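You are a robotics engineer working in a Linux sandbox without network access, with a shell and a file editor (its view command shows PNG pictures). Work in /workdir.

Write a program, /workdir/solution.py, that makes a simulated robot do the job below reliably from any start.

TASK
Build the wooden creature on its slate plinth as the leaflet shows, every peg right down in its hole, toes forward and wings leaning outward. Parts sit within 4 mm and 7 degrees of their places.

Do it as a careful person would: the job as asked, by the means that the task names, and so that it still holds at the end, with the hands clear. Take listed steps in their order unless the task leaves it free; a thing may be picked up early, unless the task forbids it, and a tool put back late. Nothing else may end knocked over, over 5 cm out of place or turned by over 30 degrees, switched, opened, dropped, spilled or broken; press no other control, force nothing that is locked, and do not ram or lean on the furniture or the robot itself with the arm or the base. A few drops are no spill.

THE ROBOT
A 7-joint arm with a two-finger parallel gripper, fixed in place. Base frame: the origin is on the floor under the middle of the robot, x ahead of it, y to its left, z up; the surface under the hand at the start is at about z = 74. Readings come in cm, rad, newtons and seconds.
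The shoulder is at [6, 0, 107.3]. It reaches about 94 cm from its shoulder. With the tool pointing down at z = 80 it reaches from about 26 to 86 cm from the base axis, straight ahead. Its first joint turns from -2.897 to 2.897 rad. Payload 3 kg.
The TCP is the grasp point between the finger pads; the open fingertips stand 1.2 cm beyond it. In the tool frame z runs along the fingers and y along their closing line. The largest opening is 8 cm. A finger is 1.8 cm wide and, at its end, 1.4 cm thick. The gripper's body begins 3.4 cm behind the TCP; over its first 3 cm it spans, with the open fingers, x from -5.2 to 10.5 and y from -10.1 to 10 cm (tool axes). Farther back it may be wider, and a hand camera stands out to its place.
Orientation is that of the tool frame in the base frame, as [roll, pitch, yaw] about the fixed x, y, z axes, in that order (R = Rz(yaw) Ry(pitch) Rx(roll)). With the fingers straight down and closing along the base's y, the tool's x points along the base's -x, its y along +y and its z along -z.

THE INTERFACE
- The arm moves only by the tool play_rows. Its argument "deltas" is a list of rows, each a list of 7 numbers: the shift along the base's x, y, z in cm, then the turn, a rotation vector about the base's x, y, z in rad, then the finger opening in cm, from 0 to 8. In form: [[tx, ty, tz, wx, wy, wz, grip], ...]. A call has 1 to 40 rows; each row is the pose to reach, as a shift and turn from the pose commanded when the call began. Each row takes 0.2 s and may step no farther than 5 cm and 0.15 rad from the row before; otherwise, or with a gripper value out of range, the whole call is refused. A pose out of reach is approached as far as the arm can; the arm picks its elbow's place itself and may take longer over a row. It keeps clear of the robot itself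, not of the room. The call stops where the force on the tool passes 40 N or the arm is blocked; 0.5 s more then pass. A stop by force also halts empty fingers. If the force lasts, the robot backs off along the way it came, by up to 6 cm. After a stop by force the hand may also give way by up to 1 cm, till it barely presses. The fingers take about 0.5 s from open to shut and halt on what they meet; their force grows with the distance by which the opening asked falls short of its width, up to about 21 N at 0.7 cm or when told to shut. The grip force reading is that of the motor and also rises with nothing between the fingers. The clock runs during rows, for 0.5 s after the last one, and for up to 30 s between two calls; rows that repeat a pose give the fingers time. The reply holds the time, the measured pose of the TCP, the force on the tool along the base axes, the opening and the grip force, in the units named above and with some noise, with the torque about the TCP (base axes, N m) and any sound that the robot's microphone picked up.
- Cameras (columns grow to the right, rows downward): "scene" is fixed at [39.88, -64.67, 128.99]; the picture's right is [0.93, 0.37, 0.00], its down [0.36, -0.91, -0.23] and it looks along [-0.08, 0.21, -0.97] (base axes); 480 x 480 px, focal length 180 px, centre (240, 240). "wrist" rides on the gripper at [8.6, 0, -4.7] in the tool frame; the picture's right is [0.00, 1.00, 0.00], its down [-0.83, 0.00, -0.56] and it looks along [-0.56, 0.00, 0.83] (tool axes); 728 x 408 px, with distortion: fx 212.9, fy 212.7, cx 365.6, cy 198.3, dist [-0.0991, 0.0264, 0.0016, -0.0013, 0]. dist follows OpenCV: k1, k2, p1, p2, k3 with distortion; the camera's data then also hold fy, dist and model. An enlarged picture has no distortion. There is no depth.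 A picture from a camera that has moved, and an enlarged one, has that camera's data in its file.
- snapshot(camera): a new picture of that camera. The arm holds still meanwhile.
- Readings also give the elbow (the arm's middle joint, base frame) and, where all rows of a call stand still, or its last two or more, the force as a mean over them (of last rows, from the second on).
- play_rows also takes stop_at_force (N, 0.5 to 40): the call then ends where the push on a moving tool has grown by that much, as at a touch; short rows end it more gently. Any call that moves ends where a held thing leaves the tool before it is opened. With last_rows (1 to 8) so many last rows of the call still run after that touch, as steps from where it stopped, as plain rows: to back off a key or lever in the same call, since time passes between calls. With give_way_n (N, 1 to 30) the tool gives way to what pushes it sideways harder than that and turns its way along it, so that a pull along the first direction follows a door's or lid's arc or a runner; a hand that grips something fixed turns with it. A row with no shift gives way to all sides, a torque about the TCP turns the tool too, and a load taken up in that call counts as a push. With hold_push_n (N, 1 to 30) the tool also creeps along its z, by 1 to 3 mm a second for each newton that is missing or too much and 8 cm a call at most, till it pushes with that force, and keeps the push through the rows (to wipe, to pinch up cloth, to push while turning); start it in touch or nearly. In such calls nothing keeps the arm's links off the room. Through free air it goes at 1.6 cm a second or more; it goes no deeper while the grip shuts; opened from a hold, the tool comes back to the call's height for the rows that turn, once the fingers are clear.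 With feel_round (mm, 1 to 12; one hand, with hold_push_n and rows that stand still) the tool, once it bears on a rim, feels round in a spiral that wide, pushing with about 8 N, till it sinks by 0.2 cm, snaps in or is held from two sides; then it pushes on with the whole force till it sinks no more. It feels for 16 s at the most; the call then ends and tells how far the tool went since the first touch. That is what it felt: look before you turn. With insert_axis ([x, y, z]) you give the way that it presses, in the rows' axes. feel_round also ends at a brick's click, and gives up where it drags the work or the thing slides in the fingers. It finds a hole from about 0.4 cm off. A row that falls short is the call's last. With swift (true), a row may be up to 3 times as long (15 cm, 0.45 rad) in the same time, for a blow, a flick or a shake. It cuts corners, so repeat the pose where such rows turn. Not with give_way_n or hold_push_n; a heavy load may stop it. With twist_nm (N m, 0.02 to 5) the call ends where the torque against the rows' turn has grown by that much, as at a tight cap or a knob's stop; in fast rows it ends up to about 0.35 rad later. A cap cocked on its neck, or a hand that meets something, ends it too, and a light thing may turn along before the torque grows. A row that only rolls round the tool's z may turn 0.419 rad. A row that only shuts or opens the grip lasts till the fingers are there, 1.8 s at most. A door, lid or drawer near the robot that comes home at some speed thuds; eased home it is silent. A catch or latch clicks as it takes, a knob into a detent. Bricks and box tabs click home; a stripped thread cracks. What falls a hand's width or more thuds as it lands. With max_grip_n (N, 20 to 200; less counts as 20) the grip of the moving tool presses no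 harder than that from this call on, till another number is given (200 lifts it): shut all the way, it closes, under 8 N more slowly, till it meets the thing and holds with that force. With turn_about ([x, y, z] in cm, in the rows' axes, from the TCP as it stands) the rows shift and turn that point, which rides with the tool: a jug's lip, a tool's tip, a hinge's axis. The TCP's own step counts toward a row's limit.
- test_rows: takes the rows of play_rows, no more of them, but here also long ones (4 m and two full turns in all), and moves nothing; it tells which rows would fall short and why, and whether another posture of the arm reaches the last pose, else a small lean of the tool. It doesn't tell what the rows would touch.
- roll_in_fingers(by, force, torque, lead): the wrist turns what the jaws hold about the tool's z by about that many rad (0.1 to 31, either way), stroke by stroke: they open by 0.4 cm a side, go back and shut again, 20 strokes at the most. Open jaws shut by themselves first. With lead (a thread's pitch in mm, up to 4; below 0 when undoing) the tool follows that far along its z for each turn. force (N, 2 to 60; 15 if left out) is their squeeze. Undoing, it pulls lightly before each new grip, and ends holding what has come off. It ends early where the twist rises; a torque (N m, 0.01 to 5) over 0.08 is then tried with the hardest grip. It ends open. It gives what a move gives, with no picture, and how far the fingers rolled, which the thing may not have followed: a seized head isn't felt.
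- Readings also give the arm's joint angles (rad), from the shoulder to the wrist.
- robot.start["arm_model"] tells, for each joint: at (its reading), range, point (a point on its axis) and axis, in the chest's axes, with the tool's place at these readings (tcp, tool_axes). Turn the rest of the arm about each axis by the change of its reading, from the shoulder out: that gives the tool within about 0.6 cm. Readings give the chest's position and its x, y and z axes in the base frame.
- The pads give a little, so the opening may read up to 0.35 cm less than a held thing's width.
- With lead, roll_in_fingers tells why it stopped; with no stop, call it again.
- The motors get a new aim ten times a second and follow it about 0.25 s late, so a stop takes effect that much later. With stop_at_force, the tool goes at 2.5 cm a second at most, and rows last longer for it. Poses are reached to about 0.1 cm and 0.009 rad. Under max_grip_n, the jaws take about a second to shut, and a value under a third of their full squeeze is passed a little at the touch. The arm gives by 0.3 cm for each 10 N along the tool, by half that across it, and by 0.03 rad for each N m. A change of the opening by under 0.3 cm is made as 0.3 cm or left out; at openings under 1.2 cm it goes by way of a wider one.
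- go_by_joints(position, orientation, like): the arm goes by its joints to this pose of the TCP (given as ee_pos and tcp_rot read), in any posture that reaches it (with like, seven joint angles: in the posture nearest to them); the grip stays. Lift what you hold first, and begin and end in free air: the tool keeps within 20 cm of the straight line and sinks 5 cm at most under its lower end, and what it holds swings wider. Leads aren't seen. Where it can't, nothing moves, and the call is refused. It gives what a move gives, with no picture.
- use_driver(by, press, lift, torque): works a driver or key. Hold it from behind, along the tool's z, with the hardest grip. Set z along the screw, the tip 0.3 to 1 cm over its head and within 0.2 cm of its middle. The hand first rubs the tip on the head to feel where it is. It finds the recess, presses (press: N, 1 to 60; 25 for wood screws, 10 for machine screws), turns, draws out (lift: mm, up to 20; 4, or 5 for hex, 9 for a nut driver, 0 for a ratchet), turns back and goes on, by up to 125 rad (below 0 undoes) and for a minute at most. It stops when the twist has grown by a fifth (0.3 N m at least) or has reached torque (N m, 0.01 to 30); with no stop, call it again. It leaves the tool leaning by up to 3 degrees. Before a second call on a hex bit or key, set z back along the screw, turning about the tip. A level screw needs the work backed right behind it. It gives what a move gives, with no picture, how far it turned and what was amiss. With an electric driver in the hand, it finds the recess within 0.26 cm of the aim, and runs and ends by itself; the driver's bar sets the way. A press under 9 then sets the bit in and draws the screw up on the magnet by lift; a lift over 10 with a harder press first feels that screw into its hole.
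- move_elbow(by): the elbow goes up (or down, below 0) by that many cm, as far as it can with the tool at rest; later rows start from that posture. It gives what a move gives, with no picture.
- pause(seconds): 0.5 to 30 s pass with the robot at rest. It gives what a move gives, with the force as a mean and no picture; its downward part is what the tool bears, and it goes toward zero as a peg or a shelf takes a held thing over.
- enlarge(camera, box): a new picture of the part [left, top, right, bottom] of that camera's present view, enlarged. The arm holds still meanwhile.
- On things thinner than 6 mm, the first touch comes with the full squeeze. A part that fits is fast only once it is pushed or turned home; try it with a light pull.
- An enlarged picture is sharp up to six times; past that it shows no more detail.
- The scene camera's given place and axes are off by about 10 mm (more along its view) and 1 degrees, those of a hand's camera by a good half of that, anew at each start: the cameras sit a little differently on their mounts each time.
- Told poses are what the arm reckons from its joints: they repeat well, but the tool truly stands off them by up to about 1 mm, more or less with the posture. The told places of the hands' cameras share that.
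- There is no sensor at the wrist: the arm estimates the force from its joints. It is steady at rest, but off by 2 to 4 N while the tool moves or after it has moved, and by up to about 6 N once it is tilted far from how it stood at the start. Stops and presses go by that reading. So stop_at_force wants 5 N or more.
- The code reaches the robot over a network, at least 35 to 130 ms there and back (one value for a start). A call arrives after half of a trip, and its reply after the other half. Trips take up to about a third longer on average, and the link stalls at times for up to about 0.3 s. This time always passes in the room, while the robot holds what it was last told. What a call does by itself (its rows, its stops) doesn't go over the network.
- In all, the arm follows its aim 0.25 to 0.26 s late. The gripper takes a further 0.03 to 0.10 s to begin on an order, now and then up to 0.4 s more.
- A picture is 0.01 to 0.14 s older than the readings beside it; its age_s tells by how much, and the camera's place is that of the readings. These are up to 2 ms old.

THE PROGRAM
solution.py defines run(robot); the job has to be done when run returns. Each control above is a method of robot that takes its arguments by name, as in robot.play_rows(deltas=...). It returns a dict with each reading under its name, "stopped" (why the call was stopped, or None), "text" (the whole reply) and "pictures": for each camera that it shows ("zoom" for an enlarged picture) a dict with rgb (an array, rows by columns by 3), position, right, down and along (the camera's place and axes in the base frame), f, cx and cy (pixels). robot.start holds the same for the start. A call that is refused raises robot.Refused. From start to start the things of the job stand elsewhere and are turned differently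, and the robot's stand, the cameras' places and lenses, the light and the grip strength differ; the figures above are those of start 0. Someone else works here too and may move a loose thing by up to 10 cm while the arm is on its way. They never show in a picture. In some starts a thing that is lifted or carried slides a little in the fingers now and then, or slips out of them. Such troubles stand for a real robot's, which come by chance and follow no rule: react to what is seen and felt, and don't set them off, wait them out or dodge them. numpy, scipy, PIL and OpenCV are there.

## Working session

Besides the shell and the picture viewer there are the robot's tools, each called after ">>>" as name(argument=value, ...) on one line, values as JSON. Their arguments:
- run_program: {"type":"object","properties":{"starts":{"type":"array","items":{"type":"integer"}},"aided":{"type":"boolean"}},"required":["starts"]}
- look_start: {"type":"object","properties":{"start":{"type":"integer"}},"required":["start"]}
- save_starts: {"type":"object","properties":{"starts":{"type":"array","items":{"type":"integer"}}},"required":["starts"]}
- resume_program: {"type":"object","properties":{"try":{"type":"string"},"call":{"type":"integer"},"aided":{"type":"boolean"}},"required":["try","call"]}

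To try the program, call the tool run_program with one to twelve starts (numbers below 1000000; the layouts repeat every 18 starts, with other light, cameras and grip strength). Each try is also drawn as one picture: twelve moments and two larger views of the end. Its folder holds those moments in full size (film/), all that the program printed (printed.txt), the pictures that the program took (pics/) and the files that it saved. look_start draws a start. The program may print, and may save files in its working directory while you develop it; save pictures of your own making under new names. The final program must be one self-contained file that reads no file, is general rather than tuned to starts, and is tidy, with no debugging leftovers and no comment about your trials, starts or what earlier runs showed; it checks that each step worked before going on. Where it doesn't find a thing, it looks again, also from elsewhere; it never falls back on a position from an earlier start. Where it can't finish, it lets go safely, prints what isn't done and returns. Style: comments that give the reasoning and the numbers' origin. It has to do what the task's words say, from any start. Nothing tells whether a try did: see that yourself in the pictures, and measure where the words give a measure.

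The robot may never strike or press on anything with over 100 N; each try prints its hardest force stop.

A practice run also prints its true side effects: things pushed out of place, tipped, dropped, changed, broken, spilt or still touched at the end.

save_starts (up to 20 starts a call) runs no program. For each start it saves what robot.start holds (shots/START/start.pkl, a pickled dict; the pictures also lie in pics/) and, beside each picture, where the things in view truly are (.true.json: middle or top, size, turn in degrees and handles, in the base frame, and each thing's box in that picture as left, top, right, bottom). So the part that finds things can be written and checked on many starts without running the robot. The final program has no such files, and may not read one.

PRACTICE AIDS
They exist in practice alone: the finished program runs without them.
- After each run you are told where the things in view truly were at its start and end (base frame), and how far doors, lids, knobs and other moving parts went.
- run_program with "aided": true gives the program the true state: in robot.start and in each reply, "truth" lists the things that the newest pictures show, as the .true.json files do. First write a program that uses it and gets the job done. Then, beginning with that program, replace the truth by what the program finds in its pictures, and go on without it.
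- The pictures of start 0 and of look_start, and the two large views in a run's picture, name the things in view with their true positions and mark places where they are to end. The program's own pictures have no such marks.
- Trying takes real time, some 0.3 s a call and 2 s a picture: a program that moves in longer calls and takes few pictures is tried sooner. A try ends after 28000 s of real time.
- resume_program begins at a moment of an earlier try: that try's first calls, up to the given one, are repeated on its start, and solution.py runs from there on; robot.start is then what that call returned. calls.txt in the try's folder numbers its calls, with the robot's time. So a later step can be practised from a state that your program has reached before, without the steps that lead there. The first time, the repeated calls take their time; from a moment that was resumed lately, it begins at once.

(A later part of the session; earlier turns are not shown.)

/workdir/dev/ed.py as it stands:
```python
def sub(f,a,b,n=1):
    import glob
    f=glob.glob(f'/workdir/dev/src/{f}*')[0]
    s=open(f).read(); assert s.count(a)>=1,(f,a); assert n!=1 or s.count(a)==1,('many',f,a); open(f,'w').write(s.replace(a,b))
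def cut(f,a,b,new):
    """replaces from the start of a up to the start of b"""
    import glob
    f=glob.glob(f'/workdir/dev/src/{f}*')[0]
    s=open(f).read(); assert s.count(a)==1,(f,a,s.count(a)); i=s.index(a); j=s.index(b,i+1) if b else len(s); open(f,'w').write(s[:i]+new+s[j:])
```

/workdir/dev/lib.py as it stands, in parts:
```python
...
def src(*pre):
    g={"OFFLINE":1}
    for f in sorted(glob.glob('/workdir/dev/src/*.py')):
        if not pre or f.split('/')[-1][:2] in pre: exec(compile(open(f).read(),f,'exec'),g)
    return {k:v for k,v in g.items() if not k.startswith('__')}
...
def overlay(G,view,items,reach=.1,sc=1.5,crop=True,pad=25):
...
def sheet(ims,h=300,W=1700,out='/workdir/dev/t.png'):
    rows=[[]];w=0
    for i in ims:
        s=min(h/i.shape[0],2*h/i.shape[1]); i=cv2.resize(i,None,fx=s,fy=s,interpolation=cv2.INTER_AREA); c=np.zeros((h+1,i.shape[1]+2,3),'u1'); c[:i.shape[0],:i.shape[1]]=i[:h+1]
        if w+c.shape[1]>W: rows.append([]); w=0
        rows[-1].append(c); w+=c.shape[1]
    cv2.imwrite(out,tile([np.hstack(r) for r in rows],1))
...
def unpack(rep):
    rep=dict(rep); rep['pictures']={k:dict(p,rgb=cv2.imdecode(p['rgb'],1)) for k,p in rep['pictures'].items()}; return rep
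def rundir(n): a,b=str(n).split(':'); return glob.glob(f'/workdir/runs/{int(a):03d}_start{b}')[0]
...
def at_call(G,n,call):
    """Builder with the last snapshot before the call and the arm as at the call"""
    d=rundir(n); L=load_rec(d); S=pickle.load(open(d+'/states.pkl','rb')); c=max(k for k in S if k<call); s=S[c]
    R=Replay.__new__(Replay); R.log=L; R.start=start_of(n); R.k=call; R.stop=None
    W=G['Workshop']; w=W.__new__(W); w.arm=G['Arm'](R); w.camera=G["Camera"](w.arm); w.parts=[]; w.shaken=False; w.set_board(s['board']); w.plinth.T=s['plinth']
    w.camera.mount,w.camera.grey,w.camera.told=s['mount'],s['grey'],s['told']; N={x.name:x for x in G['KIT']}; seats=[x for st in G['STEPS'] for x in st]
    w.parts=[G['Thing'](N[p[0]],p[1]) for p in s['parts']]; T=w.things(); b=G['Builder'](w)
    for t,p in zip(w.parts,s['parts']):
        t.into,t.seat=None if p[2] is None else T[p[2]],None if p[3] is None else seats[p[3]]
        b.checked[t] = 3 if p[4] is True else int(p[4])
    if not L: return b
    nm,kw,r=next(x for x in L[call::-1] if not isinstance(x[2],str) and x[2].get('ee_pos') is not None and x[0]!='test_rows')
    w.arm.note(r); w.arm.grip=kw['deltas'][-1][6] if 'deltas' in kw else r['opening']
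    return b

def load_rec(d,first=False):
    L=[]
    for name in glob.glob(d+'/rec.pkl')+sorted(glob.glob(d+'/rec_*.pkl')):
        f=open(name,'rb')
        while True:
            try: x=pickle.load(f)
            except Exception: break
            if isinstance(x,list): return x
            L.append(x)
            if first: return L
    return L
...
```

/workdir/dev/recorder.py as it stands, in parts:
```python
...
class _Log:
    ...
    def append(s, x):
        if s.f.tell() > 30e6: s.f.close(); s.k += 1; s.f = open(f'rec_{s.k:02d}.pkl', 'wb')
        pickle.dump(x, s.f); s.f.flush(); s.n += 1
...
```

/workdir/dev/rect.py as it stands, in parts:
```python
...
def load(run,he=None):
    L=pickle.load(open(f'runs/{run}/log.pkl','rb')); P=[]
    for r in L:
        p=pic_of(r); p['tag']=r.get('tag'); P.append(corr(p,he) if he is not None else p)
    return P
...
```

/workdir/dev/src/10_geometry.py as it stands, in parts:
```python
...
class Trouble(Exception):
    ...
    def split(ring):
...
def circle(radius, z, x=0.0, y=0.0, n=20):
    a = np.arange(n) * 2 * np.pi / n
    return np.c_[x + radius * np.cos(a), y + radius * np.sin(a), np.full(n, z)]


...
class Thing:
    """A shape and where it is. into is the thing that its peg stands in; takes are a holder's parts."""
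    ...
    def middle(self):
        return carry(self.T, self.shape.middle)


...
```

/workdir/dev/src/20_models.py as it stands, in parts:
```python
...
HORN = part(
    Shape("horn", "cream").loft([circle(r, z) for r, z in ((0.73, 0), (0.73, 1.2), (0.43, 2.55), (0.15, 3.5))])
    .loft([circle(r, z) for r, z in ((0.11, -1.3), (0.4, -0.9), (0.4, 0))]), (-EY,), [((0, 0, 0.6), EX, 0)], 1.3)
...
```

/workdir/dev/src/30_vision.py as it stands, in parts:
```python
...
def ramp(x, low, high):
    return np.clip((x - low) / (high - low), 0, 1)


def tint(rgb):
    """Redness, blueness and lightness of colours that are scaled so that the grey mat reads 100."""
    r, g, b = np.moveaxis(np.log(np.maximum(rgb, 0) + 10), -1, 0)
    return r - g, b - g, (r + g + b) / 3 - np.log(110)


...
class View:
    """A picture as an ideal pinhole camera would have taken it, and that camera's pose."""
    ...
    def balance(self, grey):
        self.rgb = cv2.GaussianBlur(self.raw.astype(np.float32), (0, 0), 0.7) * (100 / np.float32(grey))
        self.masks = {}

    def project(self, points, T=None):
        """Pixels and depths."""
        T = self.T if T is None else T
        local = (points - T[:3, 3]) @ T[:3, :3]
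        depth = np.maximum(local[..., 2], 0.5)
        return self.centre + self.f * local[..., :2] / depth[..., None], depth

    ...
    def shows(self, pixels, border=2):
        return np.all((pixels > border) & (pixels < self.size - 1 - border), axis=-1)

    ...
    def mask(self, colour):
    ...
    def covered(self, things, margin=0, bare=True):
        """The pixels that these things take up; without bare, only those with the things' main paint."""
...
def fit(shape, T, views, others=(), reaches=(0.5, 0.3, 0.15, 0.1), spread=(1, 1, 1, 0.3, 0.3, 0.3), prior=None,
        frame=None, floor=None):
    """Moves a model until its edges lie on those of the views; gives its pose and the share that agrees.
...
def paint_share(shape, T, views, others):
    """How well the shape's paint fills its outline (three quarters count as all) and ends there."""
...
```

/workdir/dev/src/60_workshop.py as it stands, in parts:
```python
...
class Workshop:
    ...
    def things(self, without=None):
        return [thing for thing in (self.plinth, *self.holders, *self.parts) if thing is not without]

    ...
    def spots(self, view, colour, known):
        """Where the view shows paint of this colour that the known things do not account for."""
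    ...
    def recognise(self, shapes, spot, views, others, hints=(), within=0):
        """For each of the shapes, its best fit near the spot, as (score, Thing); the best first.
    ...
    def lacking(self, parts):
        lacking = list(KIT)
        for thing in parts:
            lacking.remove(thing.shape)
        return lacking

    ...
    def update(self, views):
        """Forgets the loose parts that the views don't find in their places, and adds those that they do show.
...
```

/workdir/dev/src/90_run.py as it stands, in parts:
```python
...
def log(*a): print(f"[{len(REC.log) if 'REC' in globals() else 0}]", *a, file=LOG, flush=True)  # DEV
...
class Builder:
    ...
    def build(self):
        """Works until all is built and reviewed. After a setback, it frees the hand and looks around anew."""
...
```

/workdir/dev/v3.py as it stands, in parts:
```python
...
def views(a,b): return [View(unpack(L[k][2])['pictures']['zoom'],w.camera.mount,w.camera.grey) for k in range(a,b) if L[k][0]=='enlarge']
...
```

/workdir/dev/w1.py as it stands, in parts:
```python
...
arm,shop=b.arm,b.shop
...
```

```bash
cd /workdir/dev && export OMP_NUM_THREADS=1; cat > h1.py <<'EOF'
from lib import *
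G=src(); globals().update(G)
b=at_call(G,'50:306',1326); shop=b.shop; L=load_rec(rundir('50:306'))
t=next(p for p in shop.parts if p.shape is HORN and not p.seat)
print(shop.camera.grey)
ims=[];views=[]
for k in (1328,1332,1336):
    p=list(unpack(L[k][2])['pictures'].values())[0]
    v=View(p,shop.camera.mount,shop.camera.grey); views.append(v)
T,agree=fit(HORN,t.T,views,shop.things(without=t),(0.4,0.25,0.15),(1,1,.7,.2,.2,.3),floor=shop.floor)
print(agree,paint_share(HORN,T,views,shop.things(without=t)))
for v in views:
    c=v.covered([Thing(HORN,T)],bare=False); ring=v.covered([Thing(HORN,T)],25)&~v.covered([Thing(HORN,T)],6)
    print('horn',np.percentile(np.array(tint(v.rgb[c])),[10,50,90],axis=1).T.round(2).tolist(),'ring',np.percentile(np.array(tint(v.rgb[ring])),[10,50,90],axis=1).T.round(2).tolist(), v.mask('cream')[c].mean(), v.mask('cream')[ring].mean())
    ims+=[v.raw[...,::-1].copy(),overlay(G,v,[(HORN,T)],crop=False),cv2.cvtColor((v.mask('cream')*255).astype('u1'),cv2.COLOR_GRAY2BGR)]
sheet(ims,h=310)
EOF
python h1.py
```

```text
Traceback (most recent call last):
  File "/workdir/dev/h1.py", line 4, in <module>
    t=next(p for p in shop.parts if p.shape is HORN and not p.seat)
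StopIteration
```

View /workdir/dev/t.png

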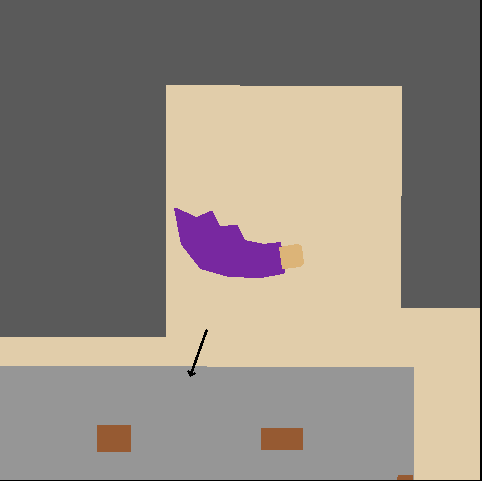

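```bash
cd /workdir/dev && export OMP_NUM_THREADS=1; sed -i "s/at_call(G,'50:306',1326)/at_call(G,'50:306',1915)/" h1.py && python h1.py
```

```text
[202.  192.5 180. ]
0.6996996996996997 0.510116922221566
horn [[-0.05, -0.04, 0.13], [-0.23, -0.12, -0.01], [-0.18, 0.2, 0.24]] ring [[0.04, 0.09, 0.13], [-0.21, -0.18, -0.17], [0.03, 0.09, 0.13]] 0.24873112 0.0076108943
horn [[-0.05, -0.04, 0.11], [-0.2, -0.13, -0.03], [-0.04, 0.19, 0.23]] ring [[0.04, 0.08, 0.12], [-0.19, -0.17, -0.15], [0.03, 0.1, 0.13]] 0.26917416 0.018768666
horn [[-0.05, -0.01, 0.13], [-0.23, -0.15, -0.06], [-0.13, 0.17, 0.22]] ring [[0.07, 0.12, 0.14], [-0.21, -0.18, -0.17], [-0.07, 0.03, 0.11]] 0.38830855 0.13713734
```

View /workdir/dev/t.png

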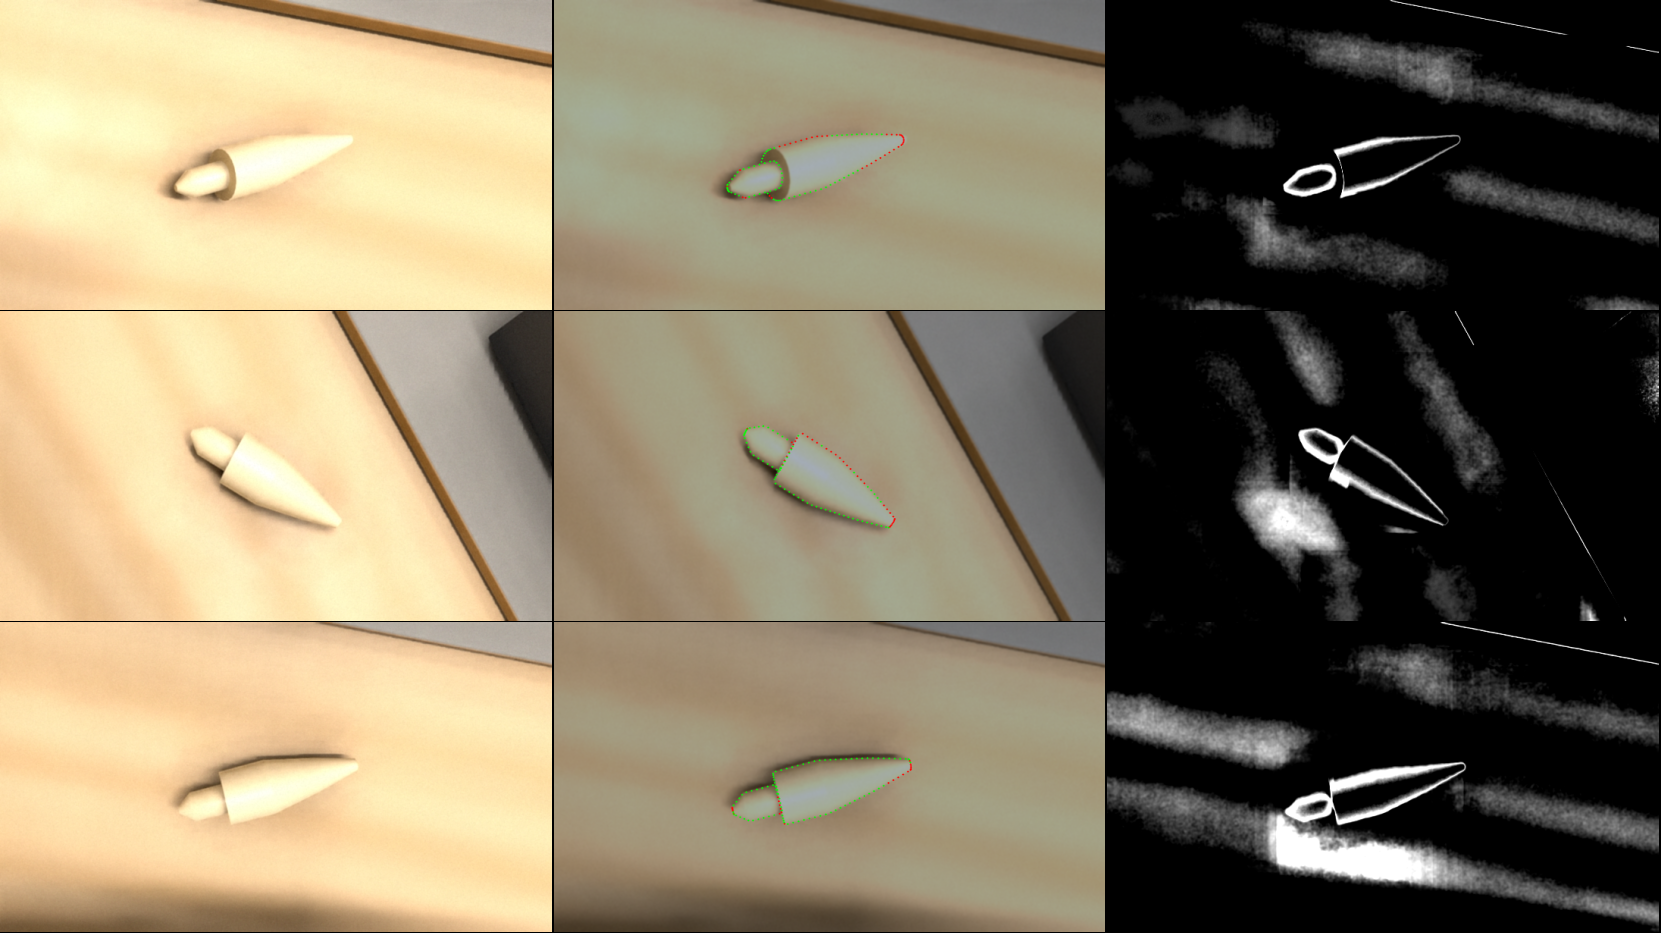

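```bash
cd /workdir/dev && export OMP_NUM_THREADS=1; python - <<'EOF'
from lib import *
import os
out=[]
for d in sorted(glob.glob('/workdir/runs/0[345]*')):
    if os.path.exists(d+'/states.pkl') and glob.glob(d+'/rec_*.pkl'):
        try: S=pickle.load(open(d+'/states.pkl','rb'))
        except Exception: continue
        if S: out.append((S[min(S)]['grey'].round().astype(int).tolist(),d.split('/')[-1]))
for o in sorted(out): print(o[1].replace('_start',':'),*o[0],end=' | ')
L=load_rec(rundir('50:306'))
p=list(unpack(L[1328][2])['pictures'].values())[0]['rgb']; print(p.shape)
h,w=p.shape[:2]
for y in range(int(h*130/310),int(h*200/310),6): print(p[y,int(w*270/552)],end=' ')
EOF
sed -n 260,487p src/30_vision.py; ls *.py | tr '\n' ' '
```

```text
039:84 85 87 81 | 050:304 100 94 87 | 044:217 101 106 100 | 037:53 103 102 92 | 046:231 103 103 94 | 039:75 104 104 96 | 050:305 105 102 90 | 046:224 107 111 109 | 037:37 108 112 106 | 039:86 109 116 111 | 046:223 112 106 94 | 045:215 115 117 113 | 040:106 116 113 104 | 039:81 116 116 110 | 037:67 116 118 110 | 045:218 116 120 114 | 050:218 116 120 114 | 038:82 117 120 109 | 040:87 118 115 102 | 045:221 118 122 118 | 039:79 120 120 106 | 038:76 123 127 122 | 045:219 123 127 124 | 040:93 124 115 102 | 037:52 124 123 117 | 038:77 124 130 131 | 037:60 125 126 117 | 038:70 125 127 123 | 037:44 126 128 121 | 045:220 126 131 124 | 046:220 126 131 124 | 050:233 128 126 118 | 040:109 128 129 121 | 046:233 129 127 118 | 040:101 130 132 121 | 039:83 132 133 131 | 038:74 136 129 116 | 040:107 142 142 132 | 050:302 148 147 142 | 045:222 150 146 130 | 046:235 156 155 140 | 038:72 160 162 162 | 050:306 202 192 180 | (409, 728, 3)
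[249 206 159] [244 203 156] [255 231 173] [254 249 196] [255 255 216] [255 255 227] [253 255 233] [253 253 242] [255 255 243] [253 252 232] [255 255 226] [253 255 207] [255 243 190] [244 202 155] [244 201 153] [243 201 150]     return np.min([(points @ planes[:, :3].T + planes[:, 3]).max(1) for planes in b.shape.planes], 0)


def overlap(a, b, margin=0.15):
    """Whether a good part of one thing lies inside the other, which is widened by the margin."""
    return max(np.mean(outside(a, b) < margin), np.mean(outside(b, a) < margin)) > 0.2


# ---------------------------------------------------------------------------- finding things

def best_match(features, templates, angles):
    """Slides turned templates over feature maps of the same scale; gives score, row, column and angle.

    Each template is a function of the template's own x and y in cells; its weights add up to zero.
    """
    best = (-np.inf, 0, 0, 0)
    for angle in angles:
        score = sum(cv2.filter2D(feature.astype(np.float32), -1, template(angle).astype(np.float32))
                    for feature, template in zip(features, templates))
        best = max(best, (score.max(), *np.unravel_index(score.argmax(), score.shape), angle))
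    return best


def contrast(inside, around, cell, half):
    """A template that takes the mean over some rectangles less the mean over the rest of others."""
    steps = np.arange(-round(half / cell), round(half / cell) + 1) * cell
    grid = np.stack(np.meshgrid(steps, steps, indexing="ij"), -1)

    def template(angle):
        x, y = np.moveaxis(grid @ turn(angle * EZ)[:2, :2], -1, 0)
        first, second = (np.any([(x > a) & (x < b) & (y > c) & (y < d) for a, b, c, d in boxes], 0)
                         for boxes in (inside, around))
        return first / first.sum() - (second & ~first) / (second & ~first).sum()
    return template


def from_above(view, T, cell, half):
    """The picture laid onto the level square around T; gives its tints and the cells' places."""
    steps = np.arange(-half, half + cell / 2, cell)
    places = carry(T, np.stack(np.broadcast_arrays(steps[:, None], steps, 0.0), -1))
    pixels, depth = view.project(places)
    seen = view.shows(pixels) & (depth > 1)
    return [np.where(seen, t, np.median(t[seen]) if seen.any() else 0) for t in tint(view.sample(pixels))], places


def find_board(view):
    """The mat is less warm in hue than the table around it and has teal things on it; the plinth is darker."""
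    (red, blue, light), places = from_above(view, pose((40, 0, MAT)), 1.0, 90)
    mat, plinth = (*BOARD_X, *BOARD_Y), (-8.5, 8.5, -4.8, 4.8)
    middling = ramp(blue - red - np.median(blue - red), 0.08, 0.25) * ramp(np.median(light) - light, -0.7, -0.4)
    dark = np.minimum(cv2.medianBlur(light.astype(np.float32), 5) - cv2.blur(light, (25, 25)), 0).clip(-0.3)
    score, i, j, angle = best_match((middling + 4 * ramp(-red, 0.25, 0.45), -dark),
                                    (contrast([mat], [(-43, 43, -25, 13)], 1.0, 50),
                                     contrast([plinth], [(-12, 12, -9, 7.5)], 1.0, 50)),
                                    np.radians(np.arange(0, 360, 3)))
    return pose(places[i, j], turn(angle * EZ)), score


def find_plinth(view, near, within):
    """Looks for the four dark holes, up to some cm from where they are expected."""
    (_, _, light), places = from_above(view, near, 0.15, within + 6)
    holes = [(x - l / 2, x + l / 2, y - 0.54, y + 0.54) for x, l in ((4, 1.08), (-3.4, 1.68)) for y in (-1.5, 1.5)]
    dark = np.minimum(cv2.morphologyEx(light, cv2.MORPH_BLACKHAT, np.ones((15, 15))), 0.5)
    score, i, j, angle = best_match([dark], [contrast(holes, [(-6, 6.5, -3.3, 3.3)], 0.15, 7.5)],
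                                    np.arange(-7, 8) * 0.035)
    return pose(places[i, j], near[:3, :3] @ turn(angle * EZ)), score


def crossings(view, point):
    """For each pixel, the way in which the colour changes, at twice its angle; of length 1 on a clear edge."""
    tints = cv2.GaussianBlur(np.dstack(tint(view.rgb)), (0, 0), 0.15 * view.f / view.project(point)[1])
    dy, dx = np.gradient(tints, axis=(0, 1))
    return (np.dstack([(dx * dx - dy * dy).sum(2), 2 * (dx * dy).sum(2)])
            / ((dx * dx + dy * dy).sum(2)[..., None] + 0.01 ** 2))


def find_slid(things, views, others, within):
    """Finds things that may have slid together on their level, up to so far; gives their change of pose.

    Each shift and turn is rated by how much the pictures change across the things' edges, rather than along them.
    """
    shape, T = joined(things, 0.3), things[0].T
    middle, steps = carry(T, shape.middle), np.arange(-within, within + 0.1, 0.3)
    shifts, turns = np.array([(x, y, 0) for x in steps for y in steps]), np.arange(-12, 13) * 0.35 / shape.radius
    scores = np.zeros((len(turns), len(shifts)))
    for view in views:
        k, at, _ = (values[::3] for values in visible_edges(view, shape, T, others))
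        change = crossings(view, middle)
        for row, angle in zip(scores, turns) if len(k) else ():
            turned = turned_about(T, turn(angle * EZ), middle)
            points = carry(turned, at)
            x, y = unit(view.project(points + shape.samples["along"][k] @ turned[:3, :3].T)[0]
                        - view.project(points)[0]).T
            pixels = view.project(np.float32(points + shifts[:, None]))[0]
            row += ((view.sample(pixels, change) * np.c_[y * y - x * x, -2 * x * y]).sum(2) * view.shows(pixels)).sum(1)
    scores = scores.reshape(len(turns), len(steps), len(steps))
    peaks = np.argsort(-scores * (scores == grey_dilation(scores, 5)), None)[:4]
    starts = [T] + [shifted(turned_about(T, turn(turns[k // len(shifts)] * EZ), middle), shifts[k % len(shifts)])
                    for k in peaks]
    fits = [fit(shape, start, views, others, (0.4, 0.25, 0.15), (1, 1, 0.01, 0.001, 0.001, 0.1)) for start in starts]
    log("  slid", [(round(a, 2), show(F, T)[0][:2], show(F, T)[1][2]) for F, a in fits])  # DEV
    found, agree = max(fits, key=lambda f: f[1])
    return (found if agree > fits[0][1] + 0.1 else fits[0][0]) @ inverse(T)


def calibrate(views, plinth, mount):
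    """The camera's true mount and the plinth's pose that together explain all views of the plinth.

    With each view comes the plinth's pose as fitted to it alone, in the camera's frame.
    """
    matches = [match_edges(view, PLINTH, view.T @ T, 0.1)[1:] for view, T in views]

    def unpack(x):
        return pose(x[:3], turn(x[3:6])), pose(x[6:9], turn(x[9] * EZ))

    def misfit(x, scale):
        mount, plinth = unpack(x)
        errors = []
        for (view, _), (at, found, normal, weight) in zip(views, matches):
            pixels, depth = view.project(carry(plinth, at), view.told @ mount)
            errors.append(((found - pixels) * normal).sum(1) * depth / view.f * weight)
        errors = np.concatenate(errors) / scale
        errors = scale * np.sign(errors) * np.sqrt(np.log1p(errors ** 2))       # stray matches count little
        # Weak priors: the mount is off by about 6 mm and 0.6 degrees, and the plinth stands on the mat.
        return np.r_[errors, 0.1 * x[:3], 6 * x[3:6], 3 * (x[8] - MAT - PLINTH_HEIGHT)]

    x = np.r_[mount[:3, 3], turn_vector(mount[:3, :3]), plinth[:3, 3], heading(plinth)]
    for scale in (1.0, 0.25, 0.06):
        x = least_squares(misfit, x, args=[scale]).x
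    return unpack(x)


def cut_out(view, images, spot, density, half):
    """The square of half cm to all sides of a spot, at so many pixels to the cm; also its scale and shift."""
    centre, depth = view.project(spot)
    scale, half = density * depth / view.f, int(density * half)
    crop = np.c_[scale * np.eye(2), half - scale * centre]
    return [cv2.warpAffine(cv2.blur(np.float32(image), (max(1, round(1 / scale)),) * 2), crop, (2 * half + 1,) * 2)
            for image in images], scale, crop[:, 2]


def silhouette(view, shape, T, scale):
    """A small drawing of the shape, with 1 for pegs, 2 for its main paint and 3 for cream, and its corner's place."""
    outlines = [(outline * scale, colour) for outline, colour in view.outlines(shape, T)]
    corners = np.vstack([outline for outline, _ in outlines])
    corner, size = corners.min(0) - 4, np.ceil(np.ptp(corners, axis=0)).astype(int) + 9
    image = np.zeros(size[::-1], np.uint8)
    for outline, colour in outlines:
        cv2.fillConvexPoly(image, np.round(16 * (outline - corner)).astype(np.int32),
                           {"peg": 1, "pale": 3}.get(colour, 2), shift=4)
    return image, corner


def lying_guesses(view, shape, spot, floor):
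    """For each way the shape may lie near the spot, the poses whose outline matches the paint best, with scores."""
    (paint, peg), scale, shift = cut_out(view, (view.paint(shape), view.mask("peg")), spot, 6, 1.5 * shape.radius + 2)
    guesses = []
    for down in shape.rests:
        lying = turn_onto(down, -EZ)
        best = []
        for yaw in np.arange(24) * np.pi / 12:
            R = turn(yaw * EZ) @ lying
            T = pose(spot - R @ shape.middle, R)
            T[2, 3] += floor - carry(T, shape.corners)[:, 2].min()
            image, corner = silhouette(view, shape, T, scale)
            inside, pegs = image == 2, image == 1
            if max(image.shape) >= len(paint) or inside.sum() < 20:
                continue
            ring = (cv2.dilate(image, np.ones((7, 7))) > 0) & ~inside
            score = cv2.matchTemplate(paint, np.float32(inside / inside.sum() - ring / ring.sum()), cv2.TM_CCORR)
            if pegs.sum() > 10:
                score += 0.15 * (cv2.matchTemplate(peg, np.float32(pegs / pegs.sum()), cv2.TM_CCORR) - 0.7)
            _, top, _, place = cv2.minMaxLoc(score)
            middle = carry(T, shape.middle)
            moved = view.project(middle)[0] + (np.array(place) - shift - corner) / scale
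            best.append((top, shifted(T, view.on_level(moved, middle[2]) - middle)))
        peaks = [g for g, before, after in zip(best, best[-1:] + best, best[1:] + best[:1])
                 if g[0] >= max(before[0], after[0])]
        guesses += sorted(peaks, key=lambda g: -g[0])[:3]
    return guesses


def clues(view, shape, spot, known):
    """For each pixel, what speaks for the shape's paint, for a peg, and for an outline; known things don't count."""
    paint, hidden = view.paint(shape), view.covered([*known, *view.blockers])
    same, warm, edges = np.zeros((3, *paint.shape), np.uint8)
    for thing in known:
        for outline, colour in view.outlines(thing.shape, thing.T):
            cv2.polylines(edges, [np.int32(outline.round())], True, 1, 7)
            for image in [same] * (colour == shape.colour) + [warm] * (colour not in ("teal", "purple", "any")):
                cv2.fillConvexPoly(image, np.int32(outline.round()), 1)
    # Where a known thing may be in front, the wrong colour says little. An outline has far fewer pixels than a face.
    peg, against = view.mask("peg"), 1 - 0.75 * hidden
    return np.dstack([paint * (1 - 0.9 * same) - (1 - paint) * against, peg * hidden * (1 - warm) - (1 - peg) * against,
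                      6 * crossings(view, spot) * (1 - edges[..., None])])


def tumbled_guesses(views, shape, spot, within, known, heights):
    """For a part that may rest at any attitude and height near the spot, the poses that suit all views best.

    The scores are shares of the best one.
    """
    images = [clues(view, shape, spot, known) for view in views]
    skin = thinned(shape.skin(0.4), shape.radius / 3) - shape.middle
    # 2000 attitudes leave gaps of about 10 degrees; the first round only narrows the place down.
    for count in (300, 2000):
        places = spot + np.moveaxis(np.mgrid[-8:9, -8:9, -8:9], 0, -1).reshape(-1, 17, 3) * within / 8
        squares = [(view, view.project(places)[0] - view.project(spot)[0],
                    *cut_out(view, [image], spot, 4, 1.5 * (within + shape.radius)))
                   for view, image in zip(views, images)]
        guesses = []
        for R in Rotation.random(count, 0).as_matrix():
            scores, points = 0, skin @ R.T
            for view, moved, (square,), scale, shift in squares:
                image, corner = silhouette(view, shape, pose(spot - R @ shape.middle, R), scale)
                dy, dx = np.gradient(np.float32(image > 0))
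                template = np.float32(np.dstack([image == 2, image % 2, dx * dx - dy * dy, 2 * dx * dy]))
                matches = cv2.matchTemplate(square, template[:len(square), :len(square)], cv2.TM_CCORR)
                scores += view.sample(corner + shift + scale * moved, matches)
            gaps, loose = (places[..., 2:] + points[:, 2] - heights.top(places[:, :1] + points, layer)[:, None]
                           for layer in (0, 3))
            scores *= np.maximum(1 - 2 * np.mean(gaps < -0.7, 2), 0) * (loose.min(2) < 1)
            guesses.append((scores.max(), pose(places.reshape(-1, 3)[scores.argmax()] - R @ shape.middle, R)))
        guesses.sort(key=lambda guess: -guess[0])
        spot, within = carry(guesses[0][1], shape.middle), 2.5
    return [(score / max(guesses[0][0], 1), T) for score, T in guesses[:32]]


b1.py b2.py base.py c11.py cal0.py cal1.py calls.py colours.py d1.py d2.py d3.py d4.py d5.py d6.py e.py e1.py e2.py ed.py f1.py far.py fb.py final_041.py free.py g1.py g10.py g9.py h1.py h2.py h3.py h4.py h5.py i1.py ih.py ik1.py ik2.py ik3.py ikt.py ins.py j1.py j2.py j3.py j4.py j5.py lib.py lint.py m1.py mk.py mont.py p1.py params0.py pt1.py recorder.py rect.py resume.py rg.py rough.py rt.py rt2.py sf2.py sf3.py sf4.py sf5.py sf6.py shapefit.py sheet.py showcalls.py st.py stack.py sv.py sv2.py tight.py tight2.py top.py tp.py truths.py truths2.py v1.py v10.py v11.py v12.py v13.py v2.py v3.py v4.py v5.py v6.py v7.py v8.py v9.py w1.py w2.py w3.py w4.py w5.py why.py wings.py wings2.py x_all.py x_close.py x_close2.py x_close3.py x_ids.py x_lift.py x_lim1.py x_look.py x_m.py x_survey.py x_tail.py 
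```

```bash
cd /workdir/dev && export OMP_NUM_THREADS=1; cat > h6.py <<'EOF'
# scores of all horn inspections in dev runs
from lib import *
import re
G=src(); globals().update(G); G['Builder'].build.__globals__['log']=lambda *a:None
for n in sys.argv[1:]:
    d=rundir(n); L=load_rec(d); out=[]; tints=[]
    for line in open(d+'/log.txt'):
        m=re.match(r"\[(\d+)\] inspect \[(.*?)\] (\d) \[\('horn', ([\d.]+)",line)
        if not m: continue
        c=int(m[1]); spot=np.array(m[2].split(),float)
        try: b=at_call(G,n,c)
        except ValueError: b=at_call(G,n,300)
        shop=b.shop
        ks=[k for k in range(c) if L[k][0]=='enlarge'][-int(m[3]):]
        views=[View(list(unpack(L[k][2])['pictures'].values())[0],shop.camera.mount,shop.camera.grey) for k in ks]
        others=[t for t in shop.things() if not (t.shape is HORN and not t.seat)]
        fits=shop.recognise([HORN],spot,views,others)
        s=fits[0][0] if fits else 0
        out.append(f"{m[4]}>{s:.2f}"+('t' if fits and fits[0][1].middle[2]<74.9 else ''))
        if s>0.6:
            for v in views: tints.append(np.median(np.array(tint(v.rgb[v.covered([fits[0][1]])])),axis=1))
    print(n,shop.camera.grey,' '.join(out),np.round(np.median(tints,0),2),flush=True)
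EOF
python h6.py 50:233 50:304 38:72 46:235 50:306
```

```text
50:233 [128.5 126.  118. ] 0.91>0.91 0.72>0.72t [ 0.08 -0.17  0.21]
50:304 [100.  94.  87.] 0.89>0.88 0.91>0.89 [ 0.09 -0.18  0.15]
38:72 [160. 162. 162.] 0.92>0.92 0.69>0.69t [ 0.07 -0.15  0.25]
46:235 [156.  155.  140.5] 0.58>0.58t 0.82>0.82 0.74>0.72 0.71>0.71t 0.77>0.77t 0.71>0.71t 0.92>0.28 [ 0.08 -0.15  0.17]
50:306 [202.  192.5 180. ] 0.03>0.00 0.03>0.00 0.08>0.00 0.03>0.00 0.04>0.00 0.06>0.00 0.14>0.00 0.07>0.08t 0.85>0.85 0.01>0.00 0.06>0.00 0.03>0.00 0.6>0.62t 0.35>0.00 0.0>0.00 0.01>0.00 0.45>0.00 0.65>0.00 0.47>0.00 0.34>0.02t 0.02>0.00 0.63>0.61t 0.33>0.03t 0.45>0.00 0.36>0.02t 0.39>0.03t 0.02>0.00 0.62>0.62t 0.43>0.00 0.44>0.03t 0.46>0.00 0.01>0.00 0.51>0.00 0.58>0.00 0.69>0.00 [ 0.07 -0.16  0.09]
```

```bash
cd /workdir/dev && export OMP_NUM_THREADS=1; cat > /tmp/e2.py <<'EOF'
from ed import *
sub('30','''        self.rgb = cv2.GaussianBlur(self.raw.astype(np.float32), (0, 0), 0.7) * (100 / np.float32(grey))
        self.masks = {}
''','''        """Scales the colours by the mat's. Red and green that bright light has clipped get at least cream's share."""
        blurred = cv2.GaussianBlur(self.raw.astype(np.float32), (0, 0), 0.7)
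        self.rgb, self.masks = blurred * (100 / np.float32(grey)), {}
        for channel, over_next in ((1, 1.17), (0, 1.07)):
            lost = np.maximum(over_next * self.rgb[..., channel + 1] - self.rgb[..., channel], 0)
            self.rgb[..., channel] += lost * ramp(blurred[..., channel], 244, 250)
''')
EOF
PYTHONPATH=. python /tmp/e2.py; python h6.py 50:233 38:72 46:235 50:306; python h1.py
```

```text
50:233 [128.5 126.  118. ] 0.91>0.91 0.72>0.72t [ 0.08 -0.17  0.21]
38:72 [160. 162. 162.] 0.92>0.92 0.69>0.68t [ 0.07 -0.15  0.25]
46:235 [156.  155.  140.5] 0.58>0.58t 0.82>0.82 0.74>0.72 0.71>0.77t 0.77>0.78t 0.71>0.79t 0.92>0.27 [ 0.08 -0.15  0.17]
50:306 [202.  192.5 180. ] 0.03>0.00 0.03>0.00 0.08>0.00 0.03>0.00 0.04>0.00 0.06>0.00 0.14>0.00 0.07>0.07t 0.85>0.88 0.01>0.00 0.06>0.00 0.03>0.00 0.6>0.68t 0.35>0.65t 0.0>0.00 0.01>0.00 0.45>0.67t 0.65>0.66t 0.47>0.62t 0.34>0.56t 0.02>0.00 0.63>0.64t 0.33>0.56t 0.45>0.60t 0.36>0.59t 0.39>0.61t 0.02>0.00 0.62>0.68t 0.43>0.62t 0.44>0.55t 0.46>0.64t 0.01>0.00 0.51>0.62t 0.58>0.64t 0.69>0.81t [ 0.06 -0.15  0.15]
[202.  192.5 180. ]
0.7218934911242604 0.9266122571286644
horn [[0.06, 0.06, 0.13], [-0.23, -0.15, -0.15], [-0.17, 0.26, 0.37]] ring [[0.06, 0.09, 0.13], [-0.21, -0.18, -0.17], [0.03, 0.09, 0.13]] 0.79633623 0.007529256
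horn [[0.06, 0.06, 0.11], [-0.2, -0.15, -0.15], [-0.04, 0.23, 0.35]] ring [[0.06, 0.08, 0.12], [-0.19, -0.17, -0.15], [0.03, 0.1, 0.14]] 0.76115847 0.019420356
horn [[0.06, 0.06, 0.13], [-0.23, -0.15, -0.15], [-0.13, 0.2, 0.32]] ring [[0.07, 0.12, 0.14], [-0.21, -0.18, -0.17], [-0.07, 0.03, 0.11]] 0.7850982 0.13377877
```

View /workdir/dev/t.png

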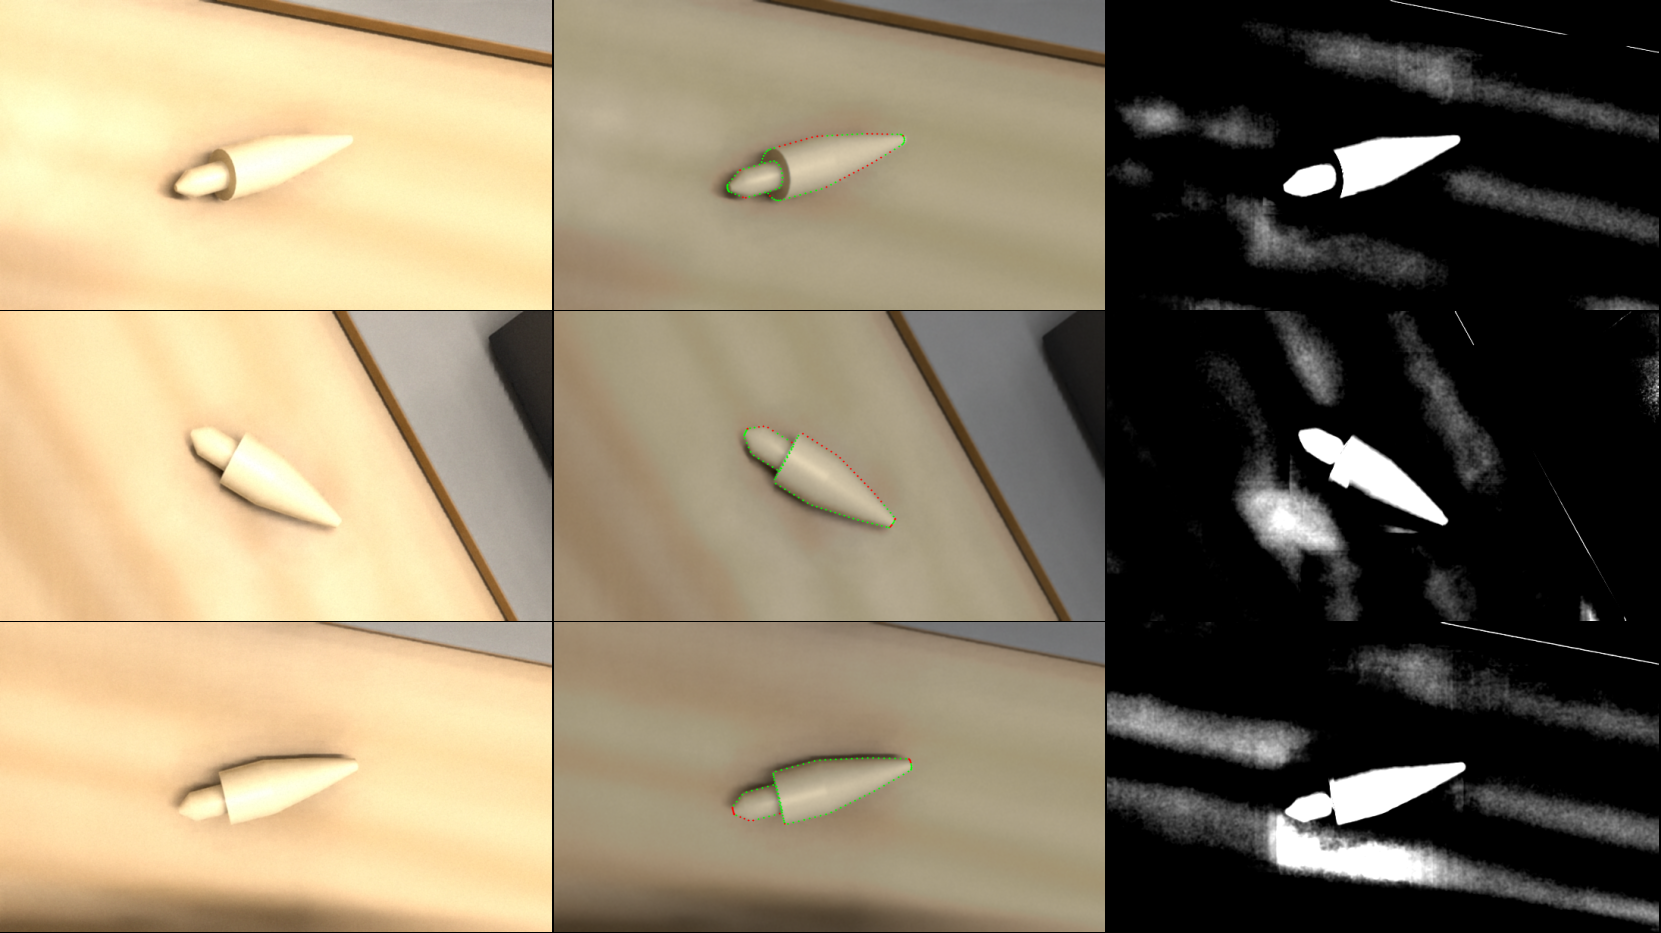

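```bash
cd /workdir/dev && export OMP_NUM_THREADS=1; cat > h7.py <<'EOF'
# first survey of a dev run, offline
from lib import *
import re,time
G=src(); globals().update(G); G['Builder'].build.__globals__['log']=lambda *a:None
for n in sys.argv[1:]:
    d=rundir(n); L=load_rec(d); b=at_call(G,n,200); shop=b.shop; shop.parts=[]
    views=[]
    for k in range(200):
        if L[k][0]=='enlarge':
            v=View(list(unpack(L[k][2])['pictures'].values())[0],shop.camera.mount,shop.camera.grey); v.k=k
            if v.T[2,3]>98: views.append(v)
    views=views[1:]
    print(n,[v.k for v in views])
    for a in range(0,len(views)-6,7):
        shop.parts=[]; doubt=shop.update(views[a:a+7])
        print([(p.middle.round(1),round(p.score,2)) for p in shop.parts if p.shape is HORN],[s.name for s in shop.lacking(shop.parts)],[s.round(0) for s,c in doubt if c==['cream']])
    ims=[]
    for v in views:
        if v.shows(v.project(np.array([41,-25.5,74.7]))[0]):
            m=cv2.cvtColor((v.mask('cream')*255).astype('u1'),cv2.COLOR_GRAY2BGR)
            for s in shop.spots(v,'cream',[]): cv2.circle(m,tuple(v.project(s)[0].astype(int)),8,(0,0,255),1)
            ims+=[v.raw[...,::-1].copy(),m]
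    if ims: sheet(ims[:8],h=408,W=1500)
EOF
python h7.py 50:306
```

```text
50:306 [25, 34, 37, 40, 43, 46, 49, 53, 79, 83, 87, 90, 94, 97, 101, 136, 142, 145, 148, 152, 156, 159]
[(array([ 64.2, -33.2,  75.3]), np.float64(0.82)), (array([ 41.1, -25.4,  74.8]), np.float64(0.69))] [] [array([ 31., -60.,  76.]), array([ 57., -35.,  76.])]
[(array([ 64.2, -33.2,  75.4]), np.float64(0.91)), (array([ 41.1, -25.5,  74.8]), np.float64(0.68))] ['red crest'] [array([ 41., -28.,  76.]), array([ 39., -37.,  76.])]
[(array([ 64.2, -33.1,  75.3]), np.float64(0.82)), (array([ 41.1, -25.5,  74.7]), np.float64(0.59))] [] [array([  5., -26.,  76.]), array([45., 11., 76.])]
```

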